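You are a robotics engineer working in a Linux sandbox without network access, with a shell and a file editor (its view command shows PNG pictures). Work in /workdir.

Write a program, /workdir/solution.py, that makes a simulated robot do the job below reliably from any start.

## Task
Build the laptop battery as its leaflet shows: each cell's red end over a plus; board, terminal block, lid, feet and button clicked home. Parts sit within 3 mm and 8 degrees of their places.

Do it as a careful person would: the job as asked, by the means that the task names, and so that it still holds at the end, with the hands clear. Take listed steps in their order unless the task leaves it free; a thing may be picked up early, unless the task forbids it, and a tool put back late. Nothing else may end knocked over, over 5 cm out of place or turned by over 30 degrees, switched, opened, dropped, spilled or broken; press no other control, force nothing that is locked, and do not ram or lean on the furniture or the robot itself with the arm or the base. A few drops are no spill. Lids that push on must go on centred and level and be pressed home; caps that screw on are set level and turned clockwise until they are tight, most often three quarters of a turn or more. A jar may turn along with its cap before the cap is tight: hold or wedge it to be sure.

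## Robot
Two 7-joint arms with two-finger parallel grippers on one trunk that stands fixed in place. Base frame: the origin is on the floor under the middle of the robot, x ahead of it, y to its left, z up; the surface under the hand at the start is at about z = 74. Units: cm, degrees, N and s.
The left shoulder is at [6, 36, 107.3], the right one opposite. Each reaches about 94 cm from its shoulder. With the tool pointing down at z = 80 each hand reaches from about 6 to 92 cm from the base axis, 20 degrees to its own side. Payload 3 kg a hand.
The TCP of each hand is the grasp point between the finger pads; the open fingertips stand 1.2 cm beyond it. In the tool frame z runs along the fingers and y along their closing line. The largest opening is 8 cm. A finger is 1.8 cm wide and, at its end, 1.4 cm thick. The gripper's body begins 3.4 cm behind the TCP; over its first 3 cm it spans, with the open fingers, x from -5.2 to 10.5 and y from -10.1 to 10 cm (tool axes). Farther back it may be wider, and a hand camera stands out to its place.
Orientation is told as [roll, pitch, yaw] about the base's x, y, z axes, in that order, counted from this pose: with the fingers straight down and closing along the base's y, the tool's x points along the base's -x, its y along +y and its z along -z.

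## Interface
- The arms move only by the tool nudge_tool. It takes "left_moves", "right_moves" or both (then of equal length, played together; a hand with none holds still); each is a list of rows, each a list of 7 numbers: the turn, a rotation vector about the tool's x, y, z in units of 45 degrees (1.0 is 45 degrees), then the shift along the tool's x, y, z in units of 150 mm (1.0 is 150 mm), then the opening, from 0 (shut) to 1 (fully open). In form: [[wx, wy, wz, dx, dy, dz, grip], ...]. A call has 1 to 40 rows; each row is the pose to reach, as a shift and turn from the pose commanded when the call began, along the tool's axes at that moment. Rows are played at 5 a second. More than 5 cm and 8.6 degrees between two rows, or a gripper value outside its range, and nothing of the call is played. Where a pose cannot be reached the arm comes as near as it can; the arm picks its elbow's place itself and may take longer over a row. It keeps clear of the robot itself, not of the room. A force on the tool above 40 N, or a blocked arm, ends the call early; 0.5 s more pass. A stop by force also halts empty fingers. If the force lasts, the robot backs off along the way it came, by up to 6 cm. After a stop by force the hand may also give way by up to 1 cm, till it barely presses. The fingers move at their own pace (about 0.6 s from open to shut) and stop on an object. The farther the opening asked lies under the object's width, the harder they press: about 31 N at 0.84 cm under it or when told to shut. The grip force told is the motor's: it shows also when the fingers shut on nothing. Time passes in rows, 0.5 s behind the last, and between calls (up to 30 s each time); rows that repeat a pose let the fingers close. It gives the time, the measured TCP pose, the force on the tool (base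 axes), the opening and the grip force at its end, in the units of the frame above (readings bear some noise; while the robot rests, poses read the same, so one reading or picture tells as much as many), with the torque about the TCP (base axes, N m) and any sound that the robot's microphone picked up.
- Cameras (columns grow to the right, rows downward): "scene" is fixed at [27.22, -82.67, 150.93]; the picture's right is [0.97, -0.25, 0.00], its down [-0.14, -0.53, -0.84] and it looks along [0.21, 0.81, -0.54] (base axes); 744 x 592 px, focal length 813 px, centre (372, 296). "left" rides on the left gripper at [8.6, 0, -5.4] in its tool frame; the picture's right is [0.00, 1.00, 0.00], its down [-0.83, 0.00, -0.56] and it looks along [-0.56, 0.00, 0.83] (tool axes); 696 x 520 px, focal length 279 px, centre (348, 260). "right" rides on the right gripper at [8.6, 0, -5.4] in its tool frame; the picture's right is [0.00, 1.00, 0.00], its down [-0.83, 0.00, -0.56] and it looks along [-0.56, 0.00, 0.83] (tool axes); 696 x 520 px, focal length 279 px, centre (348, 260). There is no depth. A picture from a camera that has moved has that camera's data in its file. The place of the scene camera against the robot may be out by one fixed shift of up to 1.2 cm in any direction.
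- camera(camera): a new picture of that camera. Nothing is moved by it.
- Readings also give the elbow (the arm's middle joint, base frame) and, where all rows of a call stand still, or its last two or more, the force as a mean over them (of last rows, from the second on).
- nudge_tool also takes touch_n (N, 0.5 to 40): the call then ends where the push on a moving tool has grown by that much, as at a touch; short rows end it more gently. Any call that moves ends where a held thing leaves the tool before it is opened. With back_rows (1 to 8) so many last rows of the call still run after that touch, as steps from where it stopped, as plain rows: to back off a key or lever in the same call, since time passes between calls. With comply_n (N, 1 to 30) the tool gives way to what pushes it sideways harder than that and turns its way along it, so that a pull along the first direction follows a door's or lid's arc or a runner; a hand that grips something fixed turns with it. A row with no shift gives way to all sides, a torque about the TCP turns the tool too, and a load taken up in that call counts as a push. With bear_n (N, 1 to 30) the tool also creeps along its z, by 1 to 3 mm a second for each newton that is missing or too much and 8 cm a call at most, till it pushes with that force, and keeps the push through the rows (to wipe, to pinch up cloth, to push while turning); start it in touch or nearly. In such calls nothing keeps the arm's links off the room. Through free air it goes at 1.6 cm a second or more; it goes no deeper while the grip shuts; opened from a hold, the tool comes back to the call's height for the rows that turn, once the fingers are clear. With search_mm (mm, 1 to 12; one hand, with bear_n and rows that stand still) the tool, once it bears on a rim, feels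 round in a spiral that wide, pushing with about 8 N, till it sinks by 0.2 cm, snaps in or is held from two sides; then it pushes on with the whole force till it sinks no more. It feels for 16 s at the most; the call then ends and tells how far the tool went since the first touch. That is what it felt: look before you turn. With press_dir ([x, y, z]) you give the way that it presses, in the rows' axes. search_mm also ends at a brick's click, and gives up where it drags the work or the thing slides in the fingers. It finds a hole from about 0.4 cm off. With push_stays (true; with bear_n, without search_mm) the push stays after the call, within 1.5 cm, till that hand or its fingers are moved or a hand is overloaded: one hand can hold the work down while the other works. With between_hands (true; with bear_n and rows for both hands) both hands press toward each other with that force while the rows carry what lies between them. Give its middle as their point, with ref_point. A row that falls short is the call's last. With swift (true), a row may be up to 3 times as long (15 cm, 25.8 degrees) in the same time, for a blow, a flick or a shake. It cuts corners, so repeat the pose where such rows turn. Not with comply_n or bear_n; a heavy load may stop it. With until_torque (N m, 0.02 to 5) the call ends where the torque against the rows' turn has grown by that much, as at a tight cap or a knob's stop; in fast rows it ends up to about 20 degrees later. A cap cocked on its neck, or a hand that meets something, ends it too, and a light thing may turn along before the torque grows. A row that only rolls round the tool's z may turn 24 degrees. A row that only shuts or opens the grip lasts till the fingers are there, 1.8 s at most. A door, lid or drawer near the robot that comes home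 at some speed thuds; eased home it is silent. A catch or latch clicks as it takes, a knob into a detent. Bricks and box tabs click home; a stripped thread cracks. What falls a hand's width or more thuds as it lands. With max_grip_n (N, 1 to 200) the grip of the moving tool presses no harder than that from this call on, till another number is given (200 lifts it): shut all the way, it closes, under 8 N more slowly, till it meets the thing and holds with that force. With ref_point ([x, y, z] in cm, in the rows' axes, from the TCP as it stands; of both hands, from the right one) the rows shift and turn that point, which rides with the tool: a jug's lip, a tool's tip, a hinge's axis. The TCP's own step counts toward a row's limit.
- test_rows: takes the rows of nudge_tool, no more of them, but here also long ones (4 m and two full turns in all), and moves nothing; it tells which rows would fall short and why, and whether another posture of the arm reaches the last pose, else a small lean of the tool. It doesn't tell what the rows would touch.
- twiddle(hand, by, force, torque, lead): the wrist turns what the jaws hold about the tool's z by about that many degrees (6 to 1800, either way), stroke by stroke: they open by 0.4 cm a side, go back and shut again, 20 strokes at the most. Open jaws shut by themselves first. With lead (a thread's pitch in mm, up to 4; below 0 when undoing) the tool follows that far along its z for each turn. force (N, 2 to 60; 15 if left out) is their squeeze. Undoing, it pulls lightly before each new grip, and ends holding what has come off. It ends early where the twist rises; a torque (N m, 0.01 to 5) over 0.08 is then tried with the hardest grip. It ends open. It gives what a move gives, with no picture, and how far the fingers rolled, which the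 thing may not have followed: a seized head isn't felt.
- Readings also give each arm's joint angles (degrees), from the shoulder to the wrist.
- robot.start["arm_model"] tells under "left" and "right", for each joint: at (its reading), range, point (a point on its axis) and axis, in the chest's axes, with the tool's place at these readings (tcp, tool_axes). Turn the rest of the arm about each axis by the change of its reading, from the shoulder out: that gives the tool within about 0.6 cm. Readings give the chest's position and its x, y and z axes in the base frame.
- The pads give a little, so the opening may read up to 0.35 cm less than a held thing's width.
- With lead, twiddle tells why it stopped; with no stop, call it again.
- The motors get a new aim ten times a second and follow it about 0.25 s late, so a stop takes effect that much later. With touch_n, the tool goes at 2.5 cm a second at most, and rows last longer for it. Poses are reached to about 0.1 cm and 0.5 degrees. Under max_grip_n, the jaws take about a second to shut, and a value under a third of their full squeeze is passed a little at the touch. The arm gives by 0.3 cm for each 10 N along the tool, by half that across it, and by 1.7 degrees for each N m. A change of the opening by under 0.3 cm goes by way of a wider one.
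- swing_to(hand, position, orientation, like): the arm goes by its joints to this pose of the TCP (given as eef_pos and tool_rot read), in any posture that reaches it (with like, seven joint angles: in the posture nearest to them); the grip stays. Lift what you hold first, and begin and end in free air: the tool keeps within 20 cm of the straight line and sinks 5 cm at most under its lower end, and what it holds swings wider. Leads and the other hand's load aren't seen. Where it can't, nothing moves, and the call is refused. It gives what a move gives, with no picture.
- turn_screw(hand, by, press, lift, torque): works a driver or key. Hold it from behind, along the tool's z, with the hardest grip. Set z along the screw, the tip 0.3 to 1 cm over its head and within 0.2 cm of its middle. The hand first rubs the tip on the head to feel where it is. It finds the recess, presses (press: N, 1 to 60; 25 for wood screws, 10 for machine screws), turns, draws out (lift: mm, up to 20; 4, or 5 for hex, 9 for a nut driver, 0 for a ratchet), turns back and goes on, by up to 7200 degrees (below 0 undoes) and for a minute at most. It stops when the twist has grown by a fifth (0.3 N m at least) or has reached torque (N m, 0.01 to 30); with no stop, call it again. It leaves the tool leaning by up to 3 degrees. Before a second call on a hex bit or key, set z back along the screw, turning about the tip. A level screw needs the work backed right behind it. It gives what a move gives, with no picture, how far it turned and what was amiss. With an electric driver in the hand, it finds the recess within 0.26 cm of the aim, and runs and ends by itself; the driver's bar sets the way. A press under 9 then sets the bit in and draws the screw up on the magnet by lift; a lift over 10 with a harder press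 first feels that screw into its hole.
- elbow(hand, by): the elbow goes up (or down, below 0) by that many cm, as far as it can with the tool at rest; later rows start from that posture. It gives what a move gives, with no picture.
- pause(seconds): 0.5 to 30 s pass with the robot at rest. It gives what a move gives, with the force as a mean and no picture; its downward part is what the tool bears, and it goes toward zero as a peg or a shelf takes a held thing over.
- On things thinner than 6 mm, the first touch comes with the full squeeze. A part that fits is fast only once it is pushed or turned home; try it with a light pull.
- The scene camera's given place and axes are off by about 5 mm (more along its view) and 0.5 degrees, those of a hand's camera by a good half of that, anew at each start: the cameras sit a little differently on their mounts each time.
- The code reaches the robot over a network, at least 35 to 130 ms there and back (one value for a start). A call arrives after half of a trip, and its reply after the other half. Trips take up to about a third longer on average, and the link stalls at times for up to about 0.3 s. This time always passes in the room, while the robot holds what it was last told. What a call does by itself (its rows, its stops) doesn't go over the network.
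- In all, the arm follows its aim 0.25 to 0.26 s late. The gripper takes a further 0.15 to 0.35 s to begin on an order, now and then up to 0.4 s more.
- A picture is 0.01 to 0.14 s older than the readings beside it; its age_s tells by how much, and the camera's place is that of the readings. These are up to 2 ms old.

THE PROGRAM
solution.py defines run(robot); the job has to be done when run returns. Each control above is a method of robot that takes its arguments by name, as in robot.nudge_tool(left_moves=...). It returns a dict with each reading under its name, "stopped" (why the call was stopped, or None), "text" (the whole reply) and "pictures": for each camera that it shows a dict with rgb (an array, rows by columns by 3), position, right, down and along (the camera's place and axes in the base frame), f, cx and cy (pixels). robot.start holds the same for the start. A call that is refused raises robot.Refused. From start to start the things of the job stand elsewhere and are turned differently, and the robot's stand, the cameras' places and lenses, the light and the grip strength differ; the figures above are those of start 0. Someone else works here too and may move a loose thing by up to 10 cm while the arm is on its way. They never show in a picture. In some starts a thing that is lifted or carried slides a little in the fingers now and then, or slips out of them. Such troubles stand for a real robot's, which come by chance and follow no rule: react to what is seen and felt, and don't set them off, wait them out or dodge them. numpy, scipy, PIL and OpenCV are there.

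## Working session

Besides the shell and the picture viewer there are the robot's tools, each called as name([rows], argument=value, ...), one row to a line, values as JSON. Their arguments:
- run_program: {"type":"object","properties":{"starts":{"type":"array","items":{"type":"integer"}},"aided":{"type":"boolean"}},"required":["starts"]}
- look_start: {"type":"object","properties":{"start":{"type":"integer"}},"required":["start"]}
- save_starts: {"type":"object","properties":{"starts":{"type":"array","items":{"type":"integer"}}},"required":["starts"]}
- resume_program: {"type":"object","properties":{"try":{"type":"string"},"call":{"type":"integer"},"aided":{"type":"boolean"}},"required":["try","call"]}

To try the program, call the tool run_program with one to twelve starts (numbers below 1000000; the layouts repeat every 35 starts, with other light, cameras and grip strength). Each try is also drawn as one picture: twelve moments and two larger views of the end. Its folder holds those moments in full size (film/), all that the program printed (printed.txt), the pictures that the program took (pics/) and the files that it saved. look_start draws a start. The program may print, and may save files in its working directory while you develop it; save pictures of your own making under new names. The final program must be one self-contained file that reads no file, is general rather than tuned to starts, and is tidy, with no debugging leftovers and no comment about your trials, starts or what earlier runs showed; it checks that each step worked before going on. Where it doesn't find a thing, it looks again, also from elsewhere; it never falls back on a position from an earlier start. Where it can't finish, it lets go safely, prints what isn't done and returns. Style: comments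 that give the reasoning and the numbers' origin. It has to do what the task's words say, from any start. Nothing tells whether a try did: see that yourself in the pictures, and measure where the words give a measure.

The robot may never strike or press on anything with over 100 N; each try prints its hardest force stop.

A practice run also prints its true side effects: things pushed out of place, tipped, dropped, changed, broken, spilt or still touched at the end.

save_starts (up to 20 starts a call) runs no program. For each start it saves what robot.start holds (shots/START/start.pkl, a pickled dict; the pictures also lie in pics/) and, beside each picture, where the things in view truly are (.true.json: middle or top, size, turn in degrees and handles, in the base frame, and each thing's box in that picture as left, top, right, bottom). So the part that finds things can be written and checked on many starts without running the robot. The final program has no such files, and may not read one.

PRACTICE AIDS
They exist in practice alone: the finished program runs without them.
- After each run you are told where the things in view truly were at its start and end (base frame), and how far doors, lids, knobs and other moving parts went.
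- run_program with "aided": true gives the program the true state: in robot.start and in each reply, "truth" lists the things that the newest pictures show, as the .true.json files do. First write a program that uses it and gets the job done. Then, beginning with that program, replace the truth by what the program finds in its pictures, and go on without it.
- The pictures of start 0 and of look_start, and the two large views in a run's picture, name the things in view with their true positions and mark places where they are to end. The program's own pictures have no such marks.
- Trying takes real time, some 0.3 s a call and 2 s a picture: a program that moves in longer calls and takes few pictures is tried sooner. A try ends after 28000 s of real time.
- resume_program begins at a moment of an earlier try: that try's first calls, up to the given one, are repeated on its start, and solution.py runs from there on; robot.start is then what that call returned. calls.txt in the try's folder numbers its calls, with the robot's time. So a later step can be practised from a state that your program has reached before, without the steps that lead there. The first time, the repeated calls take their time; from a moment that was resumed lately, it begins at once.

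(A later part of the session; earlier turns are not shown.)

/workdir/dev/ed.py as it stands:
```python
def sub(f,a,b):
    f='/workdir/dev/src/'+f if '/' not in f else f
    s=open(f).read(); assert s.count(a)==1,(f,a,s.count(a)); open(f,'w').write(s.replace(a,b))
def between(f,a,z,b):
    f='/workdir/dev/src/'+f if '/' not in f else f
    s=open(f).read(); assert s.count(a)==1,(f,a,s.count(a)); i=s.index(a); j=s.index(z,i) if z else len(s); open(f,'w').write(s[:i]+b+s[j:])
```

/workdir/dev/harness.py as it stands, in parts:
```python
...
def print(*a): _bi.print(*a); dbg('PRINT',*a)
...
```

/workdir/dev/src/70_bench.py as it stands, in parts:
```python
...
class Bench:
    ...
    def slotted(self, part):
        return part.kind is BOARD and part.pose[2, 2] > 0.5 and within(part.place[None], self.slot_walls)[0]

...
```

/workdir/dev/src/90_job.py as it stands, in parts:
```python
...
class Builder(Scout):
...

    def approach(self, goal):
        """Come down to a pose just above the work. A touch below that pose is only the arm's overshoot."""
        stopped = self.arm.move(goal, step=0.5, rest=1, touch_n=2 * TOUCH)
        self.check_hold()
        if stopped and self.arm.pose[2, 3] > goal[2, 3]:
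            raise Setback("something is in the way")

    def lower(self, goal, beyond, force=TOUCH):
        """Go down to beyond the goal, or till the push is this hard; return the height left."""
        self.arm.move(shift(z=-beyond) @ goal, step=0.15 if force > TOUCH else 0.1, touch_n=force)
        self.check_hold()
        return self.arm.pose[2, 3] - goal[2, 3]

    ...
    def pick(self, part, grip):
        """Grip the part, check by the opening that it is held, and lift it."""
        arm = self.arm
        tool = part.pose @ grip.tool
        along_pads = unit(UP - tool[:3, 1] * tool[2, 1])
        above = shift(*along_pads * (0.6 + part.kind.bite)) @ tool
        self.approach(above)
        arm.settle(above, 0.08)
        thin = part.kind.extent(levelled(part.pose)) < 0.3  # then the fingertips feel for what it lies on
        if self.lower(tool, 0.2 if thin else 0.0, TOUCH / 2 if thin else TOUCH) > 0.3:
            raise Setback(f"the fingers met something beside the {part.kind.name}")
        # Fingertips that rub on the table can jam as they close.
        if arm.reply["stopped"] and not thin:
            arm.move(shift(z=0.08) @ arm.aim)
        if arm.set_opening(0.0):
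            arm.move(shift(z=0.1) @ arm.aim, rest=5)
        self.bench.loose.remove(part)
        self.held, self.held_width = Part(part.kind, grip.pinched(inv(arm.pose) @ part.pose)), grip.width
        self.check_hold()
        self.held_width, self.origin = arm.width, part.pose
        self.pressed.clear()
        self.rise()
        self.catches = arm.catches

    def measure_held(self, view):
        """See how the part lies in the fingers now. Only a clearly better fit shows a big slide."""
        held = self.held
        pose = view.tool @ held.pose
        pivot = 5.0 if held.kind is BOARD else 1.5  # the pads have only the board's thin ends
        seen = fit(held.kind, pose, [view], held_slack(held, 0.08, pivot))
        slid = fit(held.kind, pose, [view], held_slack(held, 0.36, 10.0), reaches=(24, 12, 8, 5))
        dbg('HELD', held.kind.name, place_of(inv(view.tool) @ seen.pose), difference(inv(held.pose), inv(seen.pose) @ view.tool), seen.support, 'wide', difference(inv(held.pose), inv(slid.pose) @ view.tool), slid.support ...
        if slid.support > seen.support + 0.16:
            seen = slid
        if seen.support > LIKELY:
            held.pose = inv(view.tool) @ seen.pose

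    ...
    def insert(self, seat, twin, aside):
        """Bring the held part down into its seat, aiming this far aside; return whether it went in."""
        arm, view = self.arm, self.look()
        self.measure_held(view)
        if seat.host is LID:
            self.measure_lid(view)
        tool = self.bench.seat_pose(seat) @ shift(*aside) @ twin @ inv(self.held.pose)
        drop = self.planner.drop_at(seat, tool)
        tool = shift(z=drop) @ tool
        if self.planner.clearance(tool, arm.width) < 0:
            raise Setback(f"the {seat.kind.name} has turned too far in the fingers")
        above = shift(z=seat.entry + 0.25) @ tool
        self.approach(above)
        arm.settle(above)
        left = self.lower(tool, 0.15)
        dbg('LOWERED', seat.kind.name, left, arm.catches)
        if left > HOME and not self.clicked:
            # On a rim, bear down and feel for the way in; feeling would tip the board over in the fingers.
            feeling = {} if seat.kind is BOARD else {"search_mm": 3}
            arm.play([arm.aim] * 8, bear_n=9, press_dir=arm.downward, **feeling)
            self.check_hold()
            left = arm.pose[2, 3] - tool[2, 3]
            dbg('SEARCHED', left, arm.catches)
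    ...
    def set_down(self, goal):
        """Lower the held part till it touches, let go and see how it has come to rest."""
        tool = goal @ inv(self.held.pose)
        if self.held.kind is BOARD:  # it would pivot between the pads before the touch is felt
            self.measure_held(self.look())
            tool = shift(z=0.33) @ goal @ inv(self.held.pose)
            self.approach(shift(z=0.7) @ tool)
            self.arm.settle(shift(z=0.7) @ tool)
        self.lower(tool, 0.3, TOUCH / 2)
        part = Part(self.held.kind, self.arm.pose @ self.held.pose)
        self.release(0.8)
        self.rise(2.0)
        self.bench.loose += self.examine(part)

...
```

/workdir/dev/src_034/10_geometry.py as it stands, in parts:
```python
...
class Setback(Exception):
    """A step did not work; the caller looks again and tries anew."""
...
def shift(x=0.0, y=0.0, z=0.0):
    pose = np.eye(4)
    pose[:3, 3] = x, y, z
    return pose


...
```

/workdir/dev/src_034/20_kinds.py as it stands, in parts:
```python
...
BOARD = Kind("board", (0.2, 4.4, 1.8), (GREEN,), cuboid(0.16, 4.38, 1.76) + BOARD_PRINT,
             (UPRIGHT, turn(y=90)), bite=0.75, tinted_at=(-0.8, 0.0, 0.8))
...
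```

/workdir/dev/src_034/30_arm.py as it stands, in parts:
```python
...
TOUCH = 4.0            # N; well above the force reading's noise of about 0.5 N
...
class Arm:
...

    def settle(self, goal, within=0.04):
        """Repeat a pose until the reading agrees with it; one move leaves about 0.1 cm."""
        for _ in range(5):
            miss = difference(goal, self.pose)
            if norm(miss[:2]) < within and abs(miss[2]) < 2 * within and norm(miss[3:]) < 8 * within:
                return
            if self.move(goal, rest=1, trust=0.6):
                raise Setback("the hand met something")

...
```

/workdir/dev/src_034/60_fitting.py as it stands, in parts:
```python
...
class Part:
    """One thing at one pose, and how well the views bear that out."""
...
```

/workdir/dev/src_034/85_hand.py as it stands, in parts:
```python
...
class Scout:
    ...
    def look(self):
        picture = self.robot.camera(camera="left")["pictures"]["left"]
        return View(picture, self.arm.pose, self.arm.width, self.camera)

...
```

run_program(starts=[38,44,47,52,57,61], aided=true)

```text
start 38: the program ran to its end; ended at 593 s after 378 calls; force stops 0; side effects: none; picture: runs/038_start38/film.png
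truly, at the start (base frame, cm): battery cell middle [59.7, 33.8, 75.1], turned -74.0 degrees; battery cell middle [47.7, 20.5, 74.9], turned 125.0 degrees; battery cell middle [64.4, 49.4, 74.9], turned 157.0 degrees; battery cell middle [81.3, 30.0, 74.9], turned 170.0 degrees; battery cell middle [84.8, 49.9, 74.9], turned -108.0 degrees; battery cell middle [75.1, 41.1, 75.4], turned -54.0 degrees; contact plate middle [59.3, 5.2, 74.9], turned 120.0 degrees; contact plate middle [49.8, 30.9, 74.9], turned -179.0 degrees; contact plate middle [55.0, 48.4, 74.9], turned 32.0 degrees; contact plate middle [82.1, -10.5, 74.9], turned 79.0 degrees; protection board middle [56.2, 10.5, 75.4], turned -90.0 degrees; terminal block middle [61.7, -0.8, 75.2], turned -14.0 degrees; battery lid middle [81.6, 12.4, 74.9], turned -98.0 degrees; battery foot middle [48.1, 10.9, 74.5], turned -14.0 degrees; battery foot middle [48.1, 0.4, 74.5], turned -135.0 degrees; release button middle [60.3, -7.1, 74.6], turned -56.0 degrees
truly, at the end (base frame, cm): battery cell middle [58.8, 35.2, 75.2], turned -74.0 degrees; battery cell middle [47.7, 20.5, 74.9], turned 125.0 degrees; battery cell middle [81.3, 30.0, 74.9], turned 170.0 degrees; battery cell middle [84.8, 49.9, 74.9], turned -108.0 degrees; battery cell middle [75.1, 41.1, 75.4], turned -54.0 degrees; contact plate middle [59.6, 3.7, 74.2], turned -65.0 degrees; contact plate middle [49.8, 30.9, 74.9], turned -179.0 degrees; contact plate middle [82.1, -10.5, 74.9], turned 79.0 degrees; protection board middle [53.2, -9.1, 74.2], turned 1.0 degrees; terminal block middle [61.7, -0.8, 75.2], turned -14.0 degrees; battery lid middle [81.6, 12.4, 74.9], turned -98.0 degrees; battery foot middle [48.1, 10.9, 74.5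], turned -14.0 degrees; battery foot middle [48.1, 0.4, 74.5], turned -135.0 degrees; release button middle [60.3, -7.1, 74.6], turned -56.0 degrees; cell rest middle [68.2, 40.0, 74.3], turned -90.0 degrees; slotted stand middle [56.1, 18.5, 74.6], turned -90.0 degrees
drop 1 53
Looking again, as the board is not in the fingers.
drop 2 166
Looking again, as the board is not in the fingers.
FAILED
The battery is built.

start 44: the program ran to its end; ended at 325 s after 219 calls; force stops 0; side effects: none; picture: runs/038_start44/film.png
truly, at the start (base frame, cm): battery cell middle [42.4, 25.9, 74.9], turned 66.0 degrees; battery cell middle [73.3, 34.6, 74.9], turned 161.0 degrees; battery cell middle [48.6, 42.5, 74.9], turned 154.0 degrees; battery cell middle [49.1, 54.0, 74.9], turned -13.0 degrees; battery cell middle [85.8, 45.0, 74.9], turned 148.0 degrees; battery cell middle [65.5, 44.8, 75.3], turned -160.0 degrees; contact plate middle [56.0, 8.6, 74.9], turned -31.0 degrees; contact plate middle [48.2, 35.4, 74.9], turned 148.0 degrees; contact plate middle [69.7, 47.9, 75.3], turned 89.0 degrees; contact plate middle [60.0, -4.6, 74.9], turned -125.0 degrees; protection board middle [51.2, 15.5, 75.4], turned -90.0 degrees; terminal block middle [55.1, 0.8, 75.2], turned -137.0 degrees; battery lid middle [77.9, 14.6, 74.9], turned -86.0 degrees; battery foot middle [71.1, 28.2, 74.5], turned -54.0 degrees; battery foot middle [65.3, -5.9, 74.5], turned 23.0 degrees; release button middle [46.0, 8.3, 74.6], turned -44.0 degrees
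truly, at the end (base frame, cm): battery cell middle [42.4, 25.9, 74.9], turned 66.0 degrees; battery cell middle [73.3, 34.6, 74.9], turned 161.0 degrees; battery cell middle [48.6, 42.5, 74.9], turned 154.0 degrees; battery cell middle [49.1, 54.0, 74.9], turned -13.0 degrees; battery cell middle [85.8, 45.0, 74.9], turned 148.0 degrees; battery cell middle [65.5, 44.8, 75.3], turned -160.0 degrees; contact plate middle [56.0, 8.6, 74.9], turned -31.0 degrees; contact plate middle [47.1, 36.3, 74.2], turned -39.0 degrees; contact plate middle [69.7, 47.9, 75.3], turned 89.0 degrees; contact plate middle [60.0, -4.6, 74.9], turned -125.0 degrees; protection board middle [55.1, 22.4, 74.4], turned 3.0 degrees; terminal block middle [55.1, 0.8, 75.2], turned -137.0 degrees; battery lid middle [77.9, 14.6, 74.9], turned -86.0 degrees; battery foot middle [71.1, 28.2, 74.5], turned -54.0 degrees; battery foot middle [65.3, -5.9, 74.5], turned 23.0 degrees; release button middle [46.0, 8.3, 74.6], turned -44.0 degrees
drop 1 54
Looking again, as the hand did not arrive (stopped in row 14 (left hand): the held thing left the tool; the commanded pose is now the measured one).
Looking again, as the fingers met something beside the board.
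Looking again, as the fingers met something beside the board.
Looking again, as the fingers met something beside the board.
Looking again, as the fingers met something beside the board.
Looking again, as the fingers met something beside the board.
FAILED
The battery is built.

start 47: the program ran to its end; ended at 451 s after 308 calls; force stops 0; side effects: none; picture: runs/038_start47/film.png
truly, at the start (base frame, cm): battery cell middle [59.5, 54.7, 74.9], turned 38.0 degrees; battery cell middle [45.3, 38.6, 74.9], turned -14.0 degrees; battery cell middle [63.3, 38.5, 75.1], turned -32.0 degrees; battery cell middle [50.0, 53.4, 74.9], turned 35.0 degrees; battery cell middle [67.9, 56.2, 74.9], turned 163.0 degrees; battery cell middle [74.8, 50.5, 75.1], turned 82.0 degrees; contact plate middle [49.6, 3.1, 74.9], turned -132.0 degrees; contact plate middle [75.8, 27.9, 74.9], turned -68.0 degrees; contact plate middle [75.2, 41.0, 74.7], turned -29.0 degrees; contact plate middle [51.0, 8.9, 74.9], turned -134.0 degrees; protection board middle [51.8, 16.1, 75.4], turned -88.0 degrees; terminal block middle [43.2, 30.5, 75.2], turned 128.0 degrees; battery lid middle [74.4, 8.3, 74.9], turned 82.0 degrees; battery foot middle [50.9, -6.2, 74.5], turned -120.0 degrees; battery foot middle [57.8, 35.1, 74.5], turned 9.0 degrees; release button middle [60.0, -4.8, 74.6], turned -136.0 degrees
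truly, at the end (base frame, cm): battery cell middle [59.5, 54.7, 74.9], turned 38.0 degrees; battery cell middle [45.3, 38.6, 74.9], turned -14.0 degrees; battery cell middle [63.3, 38.5, 75.1], turned -32.0 degrees; battery cell middle [50.0, 53.4, 74.9], turned 35.0 degrees; battery cell middle [67.9, 56.2, 74.9], turned 163.0 degrees; battery cell middle [74.8, 50.5, 75.1], turned 82.0 degrees; contact plate middle [49.6, 3.1, 74.9], turned -132.0 degrees; contact plate middle [75.8, 27.9, 74.9], turned -68.0 degrees; contact plate middle [75.2, 41.0, 74.7], turned -29.0 degrees; contact plate middle [51.0, 8.9, 74.9], turned -134.0 degrees; protection board middle [63.7, 10.2, 76.0], turned 90.0 degrees; terminal block middle [43.2, 30.5, 75.2], turned 128.0 degrees; battery lid middle [74.4, 8.3, 74.9], turned 82.0 degrees; battery foot middle [50.9, -6.2, 74.5], turned -120.0 degrees; battery foot middle [57.8, 35.1, 74.5], turned 9.0 degrees; release button middle [60.0, -4.8, 74.6], turned -136.0 degrees
drop 1 57
drop 2 142
BOARD IN
The battery is built.

start 52: the program ran to its end; ended at 445 s after 281 calls; force stops 0; side effects: none; picture: runs/038_start52/film.png
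truly, at the start (base frame, cm): battery cell middle [51.0, 71.8, 74.9], turned -169.0 degrees; battery cell middle [41.3, 53.8, 75.1], turned 132.0 degrees; battery cell middle [35.1, 60.5, 75.2], turned 6.0 degrees; battery cell middle [61.5, 70.0, 74.9], turned -53.0 degrees; battery cell middle [37.6, 67.9, 74.9], turned 11.0 degrees; battery cell middle [61.7, 57.8, 75.2], turned 35.0 degrees; contact plate middle [51.9, 54.8, 74.6], turned 90.0 degrees; contact plate middle [35.4, 17.5, 74.9], turned 160.0 degrees; contact plate middle [46.1, 13.0, 74.9], turned -57.0 degrees; contact plate middle [39.5, 12.5, 74.9], turned -151.0 degrees; protection board middle [39.0, 28.7, 75.4], turned -90.0 degrees; terminal block middle [30.1, 30.6, 75.2], turned 77.0 degrees; battery lid middle [59.5, 33.5, 74.9], turned 79.0 degrees; battery foot middle [44.0, 17.2, 74.5], turned 157.0 degrees; battery foot middle [53.3, 17.0, 74.5], turned -115.0 degrees; release button middle [31.9, 24.9, 74.6], turned 110.0 degrees
truly, at the end (base frame, cm): battery cell middle [51.0, 71.8, 74.9], turned -169.0 degrees; battery cell middle [41.3, 53.8, 75.1], turned 132.0 degrees; battery cell middle [35.1, 60.5, 75.2], turned 6.0 degrees; battery cell middle [61.5, 70.0, 74.9], turned -53.0 degrees; battery cell middle [37.6, 67.9, 74.9], turned 11.0 degrees; battery cell middle [61.7, 57.8, 75.2], turned 35.0 degrees; contact plate middle [51.9, 54.8, 74.6], turned 90.0 degrees; contact plate middle [35.4, 17.5, 74.9], turned 160.0 degrees; contact plate middle [46.1, 13.0, 74.9], turned -57.0 degrees; contact plate middle [39.5, 12.5, 74.9], turned -151.0 degrees; protection board middle [48.7, 25.2, 76.0], turned 90.0 degrees; battery lid middle [59.5, 33.5, 74.9], turned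 79.0 degrees; battery foot middle [44.0, 17.2, 74.5], turned 157.0 degrees; battery foot middle [53.3, 17.0, 74.5], turned -115.0 degrees; release button middle [31.9, 24.9, 74.6], turned 110.0 degrees; slotted stand middle [39.0, 36.7, 74.6], turned -90.0 degrees
drop 1 52
drop 2 163
Looking again, as the fingers met something beside the board.
Looking again, as the fingers met something beside the board.
BOARD IN
The battery is built.

start 57: the program ran to its end; ended at 447 s after 297 calls; force stops 0; side effects: none; picture: runs/038_start57/film.png
truly, at the start (base frame, cm): battery cell middle [43.8, 42.6, 74.9], turned -156.0 degrees; battery cell middle [66.1, 53.5, 74.9], turned -51.0 degrees; battery cell middle [82.6, 44.0, 74.9], turned 77.0 degrees; battery cell middle [51.6, 37.0, 75.2], turned 48.0 degrees; battery cell middle [86.1, 54.2, 74.9], turned -51.0 degrees; battery cell middle [47.0, 52.3, 74.9], turned -126.0 degrees; contact plate middle [57.8, 17.6, 74.9], turned -168.0 degrees; contact plate middle [51.5, -1.9, 74.9], turned -131.0 degrees; contact plate middle [60.0, 44.0, 75.5], turned 58.0 degrees; contact plate middle [62.6, 0.0, 74.9], turned -112.0 degrees; protection board middle [50.4, 9.5, 75.4], turned -88.0 degrees; terminal block middle [48.9, -9.8, 75.2], turned 37.0 degrees; battery lid middle [78.0, 19.5, 74.9], turned -100.0 degrees; battery foot middle [43.4, 21.4, 74.5], turned -85.0 degrees; battery foot middle [50.3, 4.5, 74.5], turned -83.0 degrees; release button middle [46.0, 32.3, 74.6], turned -92.0 degrees
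truly, at the end (base frame, cm): battery cell middle [43.8, 42.6, 74.9], turned -156.0 degrees; battery cell middle [66.1, 53.5, 74.9], turned -51.0 degrees; battery cell middle [82.6, 44.0, 74.9], turned 77.0 degrees; battery cell middle [51.6, 37.0, 75.2], turned 48.0 degrees; battery cell middle [86.1, 54.2, 74.9], turned -51.0 degrees; battery cell middle [47.0, 52.3, 74.9], turned -126.0 degrees; contact plate middle [56.9, 17.6, 74.2], turned -156.0 degrees; contact plate middle [51.5, -1.9, 74.9], turned -131.0 degrees; contact plate middle [60.0, 44.0, 75.5], turned 58.0 degrees; contact plate middle [62.6, 0.0, 74.9], turned -112.0 degrees; protection board middle [63.7, 10.2, 76.0], turned -90.0 degrees; terminal block middle [48.9, -9.8, 75.2], turned 37.0 degrees; battery lid middle [78.0, 19.5, 74.9], turned -100.0 degrees; battery foot middle [50.3, 4.4, 74.5], turned -81.0 degrees; release button middle [46.0, 32.3, 74.6], turned -92.0 degrees; cell rest middle [62.6, 42.6, 74.3], turned -90.0 degrees
drop 1 53
drop 2 130
Looking again, as the hand did not arrive (stopped in row 19 (left hand): the held thing left the tool; the commanded pose is now the measured one).
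BOARD IN
The battery is built.

start 61: the program ran to its end; ended at 481 s after 317 calls; force stops 0; side effects: none; picture: runs/038_start61/film.png
truly, at the start (base frame, cm): battery cell middle [43.3, 38.8, 75.2], turned 26.0 degrees; battery cell middle [50.6, 50.0, 74.9], turned 145.0 degrees; battery cell middle [56.6, 43.6, 75.2], turned -88.0 degrees; battery cell middle [38.1, 19.9, 74.9], turned 108.0 degrees; battery cell middle [74.1, 36.5, 74.9], turned 64.0 degrees; battery cell middle [66.8, 42.9, 75.3], turned 82.0 degrees; contact plate middle [40.3, 29.9, 74.9], turned -86.0 degrees; contact plate middle [45.4, 2.8, 74.9], turned -62.0 degrees; contact plate middle [47.6, 32.0, 74.9], turned -86.0 degrees; contact plate middle [56.9, -4.6, 74.9], turned -16.0 degrees; protection board middle [46.2, 10.5, 75.4], turned -90.0 degrees; terminal block middle [64.3, -7.9, 75.2], turned 63.0 degrees; battery lid middle [73.2, 14.1, 74.9], turned -92.0 degrees; battery foot middle [52.1, 25.5, 74.5], turned 30.0 degrees; battery foot middle [73.1, -8.8, 74.5], turned 19.0 degrees; release button middle [51.3, -2.1, 74.6], turned -3.0 degrees
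truly, at the end (base frame, cm): battery cell middle [43.3, 38.8, 75.2], turned 26.0 degrees; battery cell middle [50.6, 50.0, 74.9], turned 145.0 degrees; battery cell middle [56.6, 43.6, 75.2], turned -88.0 degrees; battery cell middle [38.1, 19.9, 74.9], turned 108.0 degrees; battery cell middle [74.1, 36.5, 74.9], turned 64.0 degrees; battery cell middle [66.8, 42.9, 75.3], turned 82.0 degrees; contact plate middle [40.3, 29.9, 74.9], turned -86.0 degrees; contact plate middle [45.4, 2.8, 74.9], turned -62.0 degrees; contact plate middle [47.6, 32.0, 74.9], turned -86.0 degrees; contact plate middle [56.9, -4.6, 74.9], turned -16.0 degrees; protection board middle [58.7, 5.2, 76.0], turned 90.0 degrees; terminal block middle [64.3, -7.9, 75.2], turned 63.0 degrees; battery lid middle [73.2, 14.1, 74.9], turned -92.0 degrees; battery foot middle [52.1, 25.5, 74.5], turned 30.0 degrees; battery foot middle [73.1, -8.8, 74.5], turned 19.0 degrees; release button middle [51.3, -2.1, 74.6], turned -3.0 degrees
drop 1 54
drop 2 150
BOARD IN
The battery is built.
```

```bash
cd /workdir && for s in 38 44 47 52 57 61; do echo == $s; ./bl 038 $s 18 | cut -c1-90; done
```

```text
== 38
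INJECT board 0.67
EX [62.74 5.84 74.47] 0.57 [62.75 5.85 74.54] [-0.83 -0.38 -0.41] 0.62
PL False 3.96 [ 62.33 5.71 75.94 1.66 5.52 0 -156.12] 4.4
PRINT  the board is not in the fingers.
EX [62.47 7.09 74.17] 0.61 [62.47 7.08 74.18] [-0.93 -0.37 0 ] 0.63
PL False 3.98 [ 61.86 6.84 75.62 0.04 -25. 0 -158.07] 4.4
HELD board [1.2 0 0.97] [ 0.05 0 -0.11 -0.06 -6.57 0.04] 0.31 wide [ 0.04 0 0.23 0.04 -1.6
EX [53.27 -8.99 74.16] 0.0 [53.26 -9.01 74.2 ] [-0.92 -0.39 0 ] 0.64
PL False 5.28 [ 52.56 -9.3 75.66 -0.02 -31.03 0 22.75] 4.4
HELD board [ 0.09 -0.01 1.45] [-0.07 0 0.06 -0.35 3.42 0.27] 0.39 wide [ 0.24 -0.01 0.3 -0
EX [56.07 26.59 75.95] 0.0 [56.04 26.71 75.37] [-0.01 0.5 0.87] 0.68
PL True 0.0 [ 56.03 27.4 76.58 0.44 -29.83 0 -90.14] 4.4
HELD board [ 0.04 0 1.26] [ 0.07 0 0.01 -0.12 -3. 0.04] 0.63 wide [ 0.06 0 0.01 -0.16 -2.6
PRINT drop 2 166
INJECT board 0.86
EX [68.36 8.03 75.96] 0.62 [68.36 8.03 75.93] [-0.1 1. 0 ] 0.6
PL False 0.0 [ 68.25 8.02 77.11 0.15 5.44 0 -174.37] 1.8
HELD board [ 0.01 -0.01 1.18] [ 0.01 0.01 0.03 -0.11 -0.13 -0.09] 0.63 wide [-0.01 0 0.05 
== 44
INJECT board 0.44
EX [56.06 12.64 74.19] 0.61 [56.05 12.64 74.18] [ 0.18 -0.98 0 ] 0.66
PL False 5.67 [ 56.05 12.64 75.36 0.02 -0.03 0 -14.5 ] 1.8
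HELD board [ 0.09 -0.02 0.92] [ 0.02 0.02 0.13 -0.26 -1.47 0.04] 0.65 wide [-0.01 0.02 0.1
EX [54.27 -8.53 74.33] 0.0 [54.28 -8.52 74.17] [-0.76 -0.65 0 ] 0.66
PL False 5.75 [ 53.64 -9.06 75.59 0.04 51.02 0 -139.34] 4.4
HELD board [-0.33 -0.01 1.46] [-0.07 0.01 0.03 0.03 -1.82 0.08] 0.66 wide [-0.2 0.01 0.03 
EX [51.17 31.22 75.9 ] 0.0 [51.24 31.04 74.91] [ 0.1 -0.96 -0.28] 0.69
PL False 0.0 [ 51.28 30.71 76.04 -0.12 16.04 0 -83.72] 4.4
PRINT  the hand did not arrive (stopped in row 14 (left hand): the held thing left the too
EX [55.18 22.4 74.44] 0.64 [55.16 22.4 74.45] [ 0.78 0.61 -0.13] 0.64
PL False 1.98 [ 55.35 22.41 75.67 -7.29 5.41 0 -52.47] 1.8
PRINT  the fingers met something beside the board.
PL False 0.58 [55.56 22.54 75.68 5.29 0.29 0 37.18] 4.4
PRINT  the fingers met something beside the board.
PL False 0.58 [ 55.54 22.53 75.67 -5.3 -0.4 0 -142.87] 4.4
PRINT  the fingers met something beside the board.
PL False 1.08 [ 55.14 22.69 75.8 -7.36 18.26 0 -53.12] 1.8
== 47
INJECT board 0.13
EX [52.33 12.54 74.15] 0.66 [52.34 12.54 74.2 ] [-0.06 1. 0 ] 0.69
PL False 0.0 [ 52.34 12.54 75.38 -0.02 -0.01 0 -86.51] 4.4
HELD board [-0.01 0 1.01] [-0.02 0.01 -0.01 0.15 0.02 -0.11] 0.7 wide [-0.02 0.01 -0.01 0.
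EX [57.25 0.51 74.26] 0.0 [57.27 0.5 74.18] [-0.07 1. 0 ] 0.71
PL False 5.28 [ 57.22 1.25 75.65 0 -31. 0 -86.1 ] 4.4
HELD board [0.03 0.01 1.38] [-0.08 -0.01 0.12 -0.24 5.95 0.25] 0.39 wide [ 0.07 0 -0.31 -0
EX [51.35 32.13 76.25] 0.0 [51.31 32.28 75.44] [0. 0 1.] 0.76
PL True 0.02 [ 51.31 32.28 76.83 0 -0.03 0 -85.99] 4.4
HELD board [-0.08 0 1.43] [-0.09 0 0 -0.18 5.57 0.23] 0.73 wide [-0.09 0 0 -0.16 5.58 0.22
PRINT drop 2 142
INJECT board 0.86
EX [62.26 16.17 76.12] 0.7 [62.25 16.18 76.09] [-0.41 -0.91 0.04] 0.61
EX [62.82 15.03 77.95] 0.51 [62.26 16.18 76.1 ] [-0.42 -0.91 0.05] 0.63
PL False 5.28 [ 62.07 15.5 77.58 5.05 -28.6 0 64.06] 4.4
HELD board [ 0.13 0 1.66] [ 0.1 0 -0.12 -0.17 -7.14 0.1 ] 0.88 wide [-0.08 0 -0.04 -0.17 -
EX [51.54 32.12 76.04] 0.0 [51.4 36. 74.21] [-0.04 1. 0 ] 0.68
PL False 0.0 [51.4 36. 75.39 -0.01 -0.01 0 92.43] 4.4
== 52
INJECT board 0.07
EX [40.41 25.39 74.51] 0.59 [40.39 25.38 74.5 ] [0.9 0.43 0.09] 0.63
PL False 0.0 [ 40.37 25.18 75.66 5.15 8.67 0 -63.93] 1.8
HELD board [0.13 0.01 1.06] [-0.09 -0.01 0.05 -0.13 0.13 0.26] 0.66 wide [-0.14 -0.01 0.1 
EX [52.79 9.59 74.25] 0.0 [52.81 9.59 74.2 ] [0.9 0.43 0 ] 0.66
PL False 5.28 [ 53.49 9.91 75.66 -0.01 -30.98 0 -154.43] 4.4
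HELD board [0.07 0.01 1.47] [-0.28 -0.01 0.07 0.03 10.74 0.01] 0.25 wide [-0.14 -0.01 0.16
EX [39.07 36.72 76.14] 0.0
EX [38.77 38.27 74.5 ] 0.62 [38.86 38.23 74.74] [0.01 1. 0.01] 0.62
PL False 5.28 [ 38.87 38.97 76.22 0.31 -30.53 0 -90.82] 4.4
HELD board [0 -0.01 1.45] [-0.08 0.02 0.05 0.42 3.37 -0.48] 0.53 wide [ 0.06 0.02 -0.04 0.
EX [39. 36.8 76.2] 0.0 [38.95 36.86 75.36] [0. 0.49 0.87] 0.69
PL True 0.09 [ 38.96 37.54 76.57 0.06 -29.24 0 -90.53] 4.4
HELD board [-0.08 0 1.35] [ 0.03 0 0 0.03 -2.76 0 ] 0.66 wide [ 0.03 0 0 0.03 -2.84 0 ] 0.
PRINT drop 2 163
INJECT board 0.06
EX [40.82 38.22 74.66] 0.59 [40.81 38.22 74.74] [0.02 1. 0.02] 0.62
PL False 2.7 [ 42.78 38.17 75.92 -0.91 0.17 0 -180.98] 1.8
== 57
INJECT board 0.05
EX [50.43 6.08 74.15] 0.63 [50.43 6.1 74.18] [0.17 0.99 0 ] 0.65
PL False 0.58 [ 50.39 5.89 75.46 -0.01 -6.98 0 -99.88] 4.4
HELD board [ 0.4 0 1.1] [-0.05 -0.02 0.01 -0.86 -0.17 0.63] 0.68 wide [-0.08 -0.02 0.03 -0
EX [58.86 -7.01 74.25] 0.0 [58.84 -7. 74.17] [ 0.65 0.76 0 ] 0.7
PL False 5.28 [ 59.33 -6.43 75.64 0.01 -31.01 0 -130.3 ] 4.4
HELD board [-0.02 0 1.4 ] [-0.05 0.01 0.12 0.51 3.24 -0.44] 0.48 wide [-0.25 -0.01 0.4 -0.
EX [49.75 25.54 75.84] 0.0 [49.83 25.66 75.32] [-0.02 0.48 0.87] 0.78
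PL True 0.59 [ 49.8 26.3 76.62 0.41 -22.04 0 -88.13] 4.4
HELD board [ 0.01 -0.02 1.43] [0 0.01 0 -0.12 -1.44 -0.15] 0.76 wide [-0.01 0.01 0 -0.11 -
PRINT drop 2 130
INJECT board 0.66
EX [56.04 16.67 74.56] 0.64 [56.06 16.7 74.63] [-0.46 0.89 0 ] 0.68
PL False 0.48 [ 55.82 16.57 75.84 -0.25 13.14 0 -152.89] 1.8
PRINT  the hand did not arrive (stopped in row 19 (left hand): the held thing left the too
EX [60.54 -9.41 74.16] 0.64 [60.55 -9.41 74.2 ] [ 0.48 -0.88 0 ] 0.71
PL False 0.0 [ 60.55 -9.41 75.38 0.03 0.01 0 -61.55] 4.4
HELD board [-0.05 0 0.88] [-0.04 0.01 0.14 0.53 2.82 -0.35] 0.47 wide [-0.08 0.01 0.17 0.4
== 61
INJECT board 0.61
EX [52.64 4.35 74.16] 0.57 [52.65 4.34 74.17] [-1. -0.07 0 ] 0.6
PL False 5.28 [ 51.9 4.29 75.64 0 -31.04 0 3.8 ] 4.4
HELD board [ 0.1 0 1.57] [ 0.16 -0.02 -0.04 -0.87 -7.33 0.53] 0.79 wide [-0.02 -0.02 0.06 
EX [46.15 26.62 75.96] 0.0 [46.21 27.06 75.33] [0. 0.89 0.45] 0.65
PL False 5.28 [ 46.22 27.07 76.98 -0.1 -4.31 0 -90.12] 4.4
HELD board [ 0.25 -0.01 1.53] [ 0.12 0.01 -0.05 0.2 -7.81 -0.13] 0.79 wide [ 0.03 0.01 0 0
EX [46.15 26.62 75.8 ] 0.0 [46.18 27.01 75.4 ] [0 0.82 0.58] 0.59
PL False 5.28 [ 46.17 26.78 77.03 0.17 4.11 0 -89.87] 4.4
HELD board [0.24 0 1.55] [ 0.13 0 -0.1 0.06 -7.96 -0.03] 0.78 wide [ 0.07 0 -0.07 0.08 -7.
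EX [46.19 26.61 75.79] 0.0 [46.11 26.68 75.39] [0. 0.48 0.88] 0.66
PL True 0.59 [ 46.12 27.31 76.7 -0.23 -21.48 0 -89.83] 4.4
HELD board [-0.1 -0.01 1.44] [ 0.03 -0.01 -0.02 -0.58 -1.18 0.49] 0.67 wide [ 0.04 -0.01 -
PRINT drop 2 150
INJECT board 0.55
EX [52.47 15.61 74.47] 0.58 [52.49 15.61 74.53] [0.14 0.99 0.02] 0.55
PL False 0.0 [ 52.26 15.62 75.68 -1.12 10.81 0 -187.99] 1.8
HELD board [ 0.1 -0.02 0.95] [-0.04 0.01 0 -0.13 -0.46 -0.26] 0.61 wide [-0.07 0.01 0.03 -
```

```bash
cd /workdir && sed -n '/INJECT board/,$p' runs/038_start44/log.txt | awk '/PLAN board False 5.75/,/EXAMINED/' | cut -c1-260 | sed -e 's/q \[[^]]*\]//' -e 's/in row.*asked; the commanded/TOUCH/' | sed -n 8,22p; sed -n '/INJECT board/,$p' runs/038_start57/log.txt | awk '/PLAN board False 5.28/,/EXAMINED/' | cut -c1-260 | sed -e 's/q \[[^]]*\]//' -e 's/in row.*asked; the commanded/TOUCH/' | sed -n 8,22p
cat > /tmp/t6.py <<'E'
import json,sys
import numpy as np
for run in sys.argv[1:]:
    seen={}; 
    for l in open('runs/%s/views.jsonl'%run):
        m=json.loads(l)
        for t in m['truth'] or []:
            if 'board' in t['name'] or 'leaf' in t['name']: continue
            c=np.array(t['centre']); k=[k for k,(n,cc,_) in seen.items() if n==t['name'] and np.linalg.norm(cc-c)<2.5]
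            if k and np.linalg.norm(seen[k[0]][1]-c)>0.3: print(run,t['name'],seen[k[0]][1],c,'calls',seen[k[0]][2],m['n'])
            seen[k[0] if k else len(seen)]=(t['name'],c,m['n'])
E
python /tmp/t6.py 036_start44 038_start44 038_start38 038_start57 037_start52
```

```text
  . 102 t153  [53.59, -9.15, 77.02] [0.3, 51.0, -139.1] F [0.0, 0.9, 0.5] w 5.8  e 13   
  . 103 t158 {'touch_n': 2.0} [53.64, -9.13, 75.47] [0.3, 51.0, -139.2] F [0.7, 0.0, 0.5] w 5.8  e 12 TOUCH   | board [-0.4 -0.1  1.5] tilt 90
  . 104 t159  [53.62, -9.15, 75.45] [0.0, 51.5, -139.4] F [0.1, -0.2, 0.4] w 4.25  e 12   | board [-0.3 -0.1  1.5] tilt 90
  . 105 t160  [53.57, -9.14, 79.04] [0.0, 51.5, -139.4] F [0.2, -1.1, -0.8] w 4.25  e 13   | board [-0.4 -0.   1.5] tilt 90
  . 106 t165  [52.21, 15.22, 82.75] [0.1, 3.9, -110.8] F [-0.4, -0.7, -0.2] w 4.25  e 32   | board [-0.3 -0.   1.5] tilt 42
  . 107 t168  [51.22, 32.39, 85.46] [0.2, -30.5, -89.9] F [-0.4, 0.1, 0.1] w 4.25  e 41   | board [-0.3 -0.   1.4] tilt 8
  . 108 t170  [51.13, 32.54, 79.49] [0.0, -30.5, -89.9] F [0.1, 0.4, -0.2] w 4.25  e 45   | board [-0.3 -0.   1.5] tilt 8
  . 109 pic 36
     truth protection board [51.1 31.5 78.4] uvz [-10.95 -12.6    4.4 ] yaw -87.0 tilt 8 tool [-0.34 -0.03  1.47] held [-0.45  0.    1.47]
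HELD board [-0.33 -0.01  1.46] [-0.07  0.01  0.03  0.03 -1.82  0.08] 0.66 wide [-0.2   0.01  0.03  0.04  1.97  0.03] 0.67
  . 110 t172 {'touch_n': 8.0} [51.23, 32.49, 77.73] [-0.2, -32.1, -89.9] F [0.5, -0.6, -0.3] w 4.25  e 46   | board [-0.4 -0.   1.5] tilt 6
  . 111 t173  [51.24, 32.49, 77.74] [-0.2, -32.1, -89.9] F [-0.7, -0.7, -0.3] w 4.25  e 46   | board [-0.4 -0.   1.5] tilt 6
  . 112 t174  [51.2, 32.39, 77.83] [0.2, -32.7, -90.6] F [0.4, 0.9, -0.6] w 4.25  e 46   | board [-0.4  0.   1.5] tilt 6
  . 113 t175  [51.16, 32.56, 77.92] [0.2, -32.7, -90.1] F [0.4, 0.7, -0.7] w 4.25  e 46   | board [-0.3 -0.1  1.4] tilt 6
  . 114 t176  [51.17, 32.52, 77.82] [-0.2, -32.1, -89.9] F [0.3, 0.6, 0.3] w 4.25  e 46   | board [-0.4 -0.1  1.5] tilt 6
  . 99 t153  [59.34, -6.44, 75.52] [0.2, -30.9, -130.7] F [0.6, -0.6, 0.6] w 4.27  e 33   | board [-0.  -0.   1.4] tilt 90
  . 100 t155  [59.29, -6.51, 79.08] [0.2, -30.9, -130.7] F [0.1, 0.2, 1.3] w 4.27  e 33   | board [-0.1  0.   1.4] tilt 90
  . 101 t159  [56.52, 17.73, 79.48] [-0.3, 33.5, -97.5] F [0.1, 0.7, 0.5] w 4.27  e 27   | board [-0.1 -0.   1.5] tilt 26
  . 102 t161  [55.73, 24.31, 79.44] [0.2, 50.6, -87.5] F [0.4, 0.1, 0.1] w 4.27  e 26   | board [-0.   0.   1.4] tilt 8
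  . 103 t163  [49.8, 24.33, 79.42] [-0.2, 50.9, -88.0] F [0.0, -0.8, -0.5] w 4.27  e 26   | board [-0.  -0.1  1.4] tilt 8
  . 104 pic 36
     truth protection board [49.7 25.4 78.5] uvz [ -4.86 -14.     4.51] yaw -90.0 tilt 8 tool [-0.04 -0.06  1.41] held [0.01 0.   1.52]
HELD board [-0.02  0.    1.4 ] [-0.05  0.01  0.12  0.51  3.24 -0.44] 0.48 wide [-0.25 -0.01  0.4  -0.14 -0.27  0.15] 0.56
  . 105 t164 {'touch_n': 8.0} [49.84, 24.51, 77.61] [0.3, 54.2, -86.9] F [0.2, 0.2, 0.0] w 4.27  e 25   | board [-0.   0.   1.5] tilt 5
  . 106 t166  [49.84, 24.51, 77.62] [0.3, 54.2, -86.9] F [0.1, -0.4, -0.3] w 4.27  e 25   | board [-0.   0.   1.5] tilt 5
  . 107 t167  [49.93, 24.46, 77.58] [0.3, 54.2, -86.9] F [-0.8, 0.3, -0.3] w 4.27  e 25   | board [-0.   0.   1.4] tilt 5
  . 108 t168  [49.93, 24.46, 77.59] [0.3, 54.2, -86.9] F [0.2, 0.6, -0.9] w 4.27  e 25   | board [-0.1  0.   1.4] tilt 5
  . 109 t169  [49.85, 24.5, 77.61] [-0.5, 54.4, -87.5] F [0.1, 0.4, -0.7] w 4.27  e 25   | board [-0.   0.   1.5] tilt 5
  . 110 t170  [49.84, 24.51, 77.62] [0.3, 54.2, -86.9] F [0.0, 0.8, 0.9] w 4.27  e 25   | board [-0.   0.   1.5] tilt 5
  . 111 t172 {'touch_n': 2.0} [49.8, 24.42, 76.67] [0.3, 54.2, -86.9] F [-0.3, 0.1, 0.4] w 4.27  e 25   | board [-0.   0.1  1.5] tilt 5
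036_start44 contact plate [48.2 35.4 74.9] [47.2 36.1 74.2] calls 73 87
038_start44 contact plate [48.2 35.4 74.9] [47.1 36.3 74.2] calls 73 79
038_start38 contact plate [59.3  5.2 74.9] [59.6  3.7 74.2] calls 53 58
038_start38 battery cell [59.7 33.8 75.1] [58.8 35.2 75.2] calls 318 328
038_start57 contact plate [57.8 17.6 74.9] [56.9 17.5 74.2] calls 130 135
037_start52 battery foot [44.  17.2 74.5] [43.6 17.2 74.5] calls 226 234
```

```bash
cd /workdir && ./lg 038 44 72 80 150 | sed -e 's/q \[[^]]*\]//'; echo;  ./lg 038 38 317 329 150 | sed -e 's/q \[[^]]*\]//'; echo; ./lg 038 44 114 120 200 | sed -e 's/q \[[^]]*\]//' -e 's/in row.*asked; the commanded/TOUCH/'
```

```text
  . 72 t110  [56.1 12.6 78.55] [0.1 0.2 -14.6] F [-1.1 -0.5 1.0] w 3.2   
THERE board False 1 0.3 [-0.02  0.02  0.03 -0.04  0.01  0.17] 0.69 0.6 True
  . 74 t112 T8.0 [56.1 12.61 76.59] [0.1 -0.2 -14.6] F [-0.1 -0.6 -0.1] w 3.2   | board [ 0.1 -0.   2.4] tilt 90
  . 75 t116 T2.0 [56.13 12.74 75.26] [0.1 -0.2 -14.6] F [-0.3 0.5 0.7] w 3.16 TOUCH| board [ 0.1 -0.2  1.1] tilt 90
  . 76 t117  [56.13 12.74 75.25] [0.1 -0.2 -14.6] F [0.2 0.4 -0.2] w 1.67   | board [0.1 0.  0.9] tilt 89
  . 77 t119  [56.21 12.78 78.84] [0.1 -0.2 -14.6] F [-0.3 0.7 -0.3] w 1.67   | board [ 0.1 -0.   0.9] tilt 89
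  . 78 t124  [54.25 -8.54 78.68] [0.1 0.0 -49.3] F [-0.7 -0.3 -0.3] w 1.67   | board [0.1 0.1 0.9] tilt 89
HELD board [ 0.09 -0.02  0.92] [ 0.02  0.02  0.13 -0.26 -1.47  0.04] 0.65 wide [-0.01  0.02  0.16 -0.27 -1.72  0.09] 0.65
  . 80 t126 T8.0 [54.21 -8.68 76.09] [0.1 -1.6 -49.4] F [0.1 -0.1 0.1] w 1.67   | board [ 0.2 -0.   0.9] tilt 89

  . 317 t503  [57.78 30.9 78.81] [0.1 24.8 -132.5] F [-0.3 -0.4 -0.6] w 5.06   
THERE board False 1 0.3 [-0.   -0.01 -0.01 -0.1  -0.06  0.05] 0.69 0.55 True
  . 319 t504 T8.0 [57.93 30.93 77.03] [-0.4 25.1 -132.6] F [-0.5 -0.1 -0.2] w 5.06   
  . 320 t505  [57.92 30.93 77.03] [-0.4 25.1 -132.6] F [-0.5 0.1 -0.1] w 5.06   
  . 321 t506  [57.83 30.85 77.13] [0.0 24.8 -132.4] F [-0.3 0.6 -0.5] w 5.06   
  . 322 t507  [57.71 30.74 77.11] [0.0 24.8 -132.4] F [0.2 0.8 -0.7] w 5.06   
  . 323 t508  [57.79 30.86 77.03] [0.4 25.1 -132.3] F [0.2 -0.3 -0.7] w 5.06   
  . 324 t512 T2.0 [57.8 30.71 75.75] [0.0 25.5 -132.5] F [0.3 0.2 0.1] w 5.06 TOUCH
  . 325 t514  [57.8 30.73 75.77] [-0.2 25.3 -132.6] F [-0.4 -0.1 -0.3] w 0.01   
PRINT Looking again as the board is not in the fingers.
  . 326 t516  [57.81 30.53 81.97] [-0.1 25.3 -132.5] F [-0.5 -0.6 0.3] w 0.01   
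  . 327 t518  [58.94 25.61 87.95] [0.0 11.8 -132.6] F [0.2 -0.6 -0.3] w 7.99   
  . 329 t519  [49.88 30.76 88.04] [0.0 11.9 -132.2] F [-0.2 0.5 -0.9] w 7.99   

  . 114 t176  [51.17 32.52 77.82] [-0.2 -32.1 -89.9] F [0.3 0.6 0.3] w 4.25   | board [-0.4 -0.1  1.5] tilt 6
  . 115 t177  [51.11 32.42 77.91] [-0.2 -32.1 -89.9] F [-0.6 0.2 -0.7] w 4.25   | board [-0.3 -0.   1.4] tilt 6
  . 116 t180 T2.0 [51.17 32.28 76.95] [0.3 -32.3 -90.2] F [0.2 0.3 0.2] w 4.25   | board [-0.4  0.   1.5] tilt 6
  . 117 t181  [51.18 32.3 76.91] [0.2 -32.6 -90.2] F [0.5 0.2 0.0] w 5.06   | board [-0.1  0.   2.3] tilt 114
  . 118 t182  [51.16 32.31 79.28] [0.2 -32.5 -90.1] F [1.2 -1.0 -1.3] w 5.06   
  . 119 t184  [51.14 32.28 81.09] [0.2 -32.5 -90.1] F [-1.0 0.4 0.1] w 5.06   
  . 120 t186  [51.06 17.91 84.5] [0.0 25.1 -90.5] F [-0.3 -0.6 -0.5] w 7.98   
```

```bash
cd /workdir && python - <<'E'
exec(open('dev/ed.py').read())
between('90_job.py',"        tool = goal @ inv(self.held.pose)\n        if self.held.kind is BOARD","        part = Part(self.held.kind, self.arm.pose","""        if self.bench.slotted(Part(self.held.kind, goal)):  # a slot needs as good an aim as a seat
            self.measure_held(self.look())
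            self.approach(shift(z=0.5) @ goal @ inv(self.held.pose))
        self.lower(goal @ inv(self.held.pose), 0.3, TOUCH / 2)
""")
sub('90_job.py','''    def approach(self, goal):
        """Come down to a pose just above the work. A touch below that pose is only the arm's overshoot."""''','''    def approach(self, goal, within=0.04):
        """Come to rest at a pose just above the work. A touch below that pose is only the arm's overshoot."""''')
sub('90_job.py','''            raise Setback("something is in the way")
''','''            raise Setback("something is in the way")
        self.arm.settle(goal, within)
''')
sub('30_arm.py',"def settle(self, goal, within=0.04):","def settle(self, goal, within):")
sub('90_job.py','''        above = shift(*along_pads * (0.6 + part.kind.bite)) @ tool
        self.approach(above)
        arm.settle(above, 0.08)
''','''        self.approach(shift(*along_pads * (0.6 + part.kind.bite)) @ tool, 0.08)
''')
sub('90_job.py','''        above = shift(z=seat.entry + 0.25) @ tool
        self.approach(above)
        arm.settle(above)
''','''        self.approach(shift(z=seat.entry + 0.25) @ tool)
''')
sub('90_job.py',"def measure_held(self, view):","def measure_held(self, view, pivot=1.5):")
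sub('90_job.py',"""        pivot = 5.0 if held.kind is BOARD else 1.5  # the pads have only the board's thin ends
""","")
sub('90_job.py',"""        self.measure_held(view)
""","""        self.measure_held(view, 5.0 if seat.kind is BOARD else 1.5)  # a touch can pivot it on its thin ends
""")
E
grep -n "within" dev/src/*.py | grep def; sed -i 's/def approach(self, goal, within=0.04)/def approach(self, goal, tolerance=0.04)/; s/self.arm.settle(goal, within)/self.arm.settle(goal, tolerance)/' dev/src/90_job.py
python - <<'E'
import os; os.chdir('/workdir')
exec(open('dev/ed.py').read())
sub('30_arm.py',"def settle(self, goal, within):","def settle(self, goal, tolerance):")
sub('30_arm.py',"if norm(miss[:2]) < within and abs(miss[2]) < 2 * within and norm(miss[3:]) < 8 * within:","if max(norm(miss[:2]), abs(miss[2]) / 2, norm(miss[3:]) / 8) < tolerance:")
E
awk 'length>112{print FILENAME": "FNR": "length}' dev/src/*.py; ./mk dev/inject.py
```

```text
dev/src/30_arm.py:215:    def settle(self, goal, within):
dev/src/70_bench.py:50:def within(places, solids, margin=0.0):
dev/src/90_job.py:47:    def approach(self, goal, within=0.04):
dev/src/70_bench.py: 265: 156
dev/src/80_planner.py: 282: 113
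dev/src/85_hand.py: 163: 126
dev/src/90_job.py: 95: 221
dev/src/90_job.py: 243: 135
```

```bash
cd /workdir && for r in 038_start44 038_start52; do grep -B4 "met something beside" runs/$r/log.txt | grep -E "touch_n': 2" | cut -c1-330 | sed -e 's/q \[[^]]*\]//' -e 's/(left hand).*asked; the commanded/TOUCH/'; grep -E "^PLAN|met something" runs/$r/log.txt | grep -B1 "met some" | grep PLAN; done; ls runs/038_start44/pics | tail -12 | head -3
```

```text
  . 154 t235 {'touch_n': 2.0} [55.29, 22.25, 76.17] [-7.3, 5.3, -52.5] F [-1.0, 0.5, 0.6] w 2.28  e 34 in row 13 TOUCH   | board [0.1 0.2 1.8] tilt 97
  . 167 t253 {'touch_n': 2.0} [55.61, 22.54, 76.13] [5.4, 0.4, 37.2] F [0.3, 0.0, 0.4] w 5.77  e 29 in row 12 TOUCH   | board [0.5 0.  1.7] tilt 97
  . 187 t282 {'touch_n': 2.0} [55.39, 22.5, 76.16] [-5.2, -0.1, -142.5] F [0.2, 0.5, 0.4] w 5.77  e 36 in row 12 TOUCH   | board [-0.3  0.1  1.8] tilt 97
  . 198 t298 {'touch_n': 2.0} [55.19, 22.81, 76.31] [-7.6, 18.1, -54.9] F [0.7, 0.1, 1.2] w 3.23  e 33 in row 12 TOUCH   | board [-0.9 -0.1  1.8] tilt 97
  . 211 t316 {'touch_n': 2.0} [55.25, 22.23, 76.38] [6.3, 26.3, 40.3] F [-0.2, 0.6, 1.0] w 5.8  e 33 in row 12 TOUCH   | board [-0.9  0.   1.8] tilt 97
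PLAN board False 1.98 [ 55.35  22.41  75.67  -7.29   5.41   0.   -52.47] 1.8
PLAN board False 0.58 [55.56 22.54 75.68  5.29  0.29  0.   37.18] 4.4
PLAN board False 0.58 [  55.54   22.53   75.67   -5.3    -0.4     0.   -142.87] 4.4
PLAN board False 1.08 [ 55.14  22.69  75.8   -7.36  18.26   0.   -53.12] 1.8
PLAN board False 2.06 [55.16 22.22 75.91  5.51 26.12  0.   38.29] 4.4
  . 185 t276 {'touch_n': 2.0} [42.85, 38.12, 76.41] [-1.0, 0.0, 179.1] F [-0.3, 0.4, 0.7] w 3.19  e 46 in row 12 TOUCH   
  . 203 t312 {'touch_n': 2.0} [42.83, 38.13, 76.43] [1.1, -0.4, -1.2] F [-0.4, 0.2, 0.1] w 3.21  e 35 in row 11 TOUCH   
PLAN board False 2.7 [  42.78   38.17   75.92   -0.91    0.17    0.   -180.98] 1.8
PLAN board False 2.7 [42.8  38.15 75.91  0.94 -0.01  0.   -0.96] 1.8
236_left.json
236_left.png
238_left.json
```

```bash
cd /workdir && python - <<'E'
import cv2,glob,numpy as np,json
fs=sorted(glob.glob('runs/038_start44/pics/*_left.png'))
sel=[f for f in fs if 140<int(f.split('/')[-1][:3])<165]
print(sel)
ims=[cv2.resize((255*(cv2.imread(f)/255.)**0.7).astype(np.uint8),None,fx=0.75,fy=0.75) for f in sel[1:5]]
cv2.imwrite('out/x.png',np.vstack([np.hstack(ims[:2]),np.hstack(ims[2:4])]))
E
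```

```text
['runs/038_start44/pics/146_left.png', 'runs/038_start44/pics/148_left.png', 'runs/038_start44/pics/150_left.png', 'runs/038_start44/pics/152_left.png', 'runs/038_start44/pics/155_left.png', 'runs/038_start44/pics/164_left.png']
```

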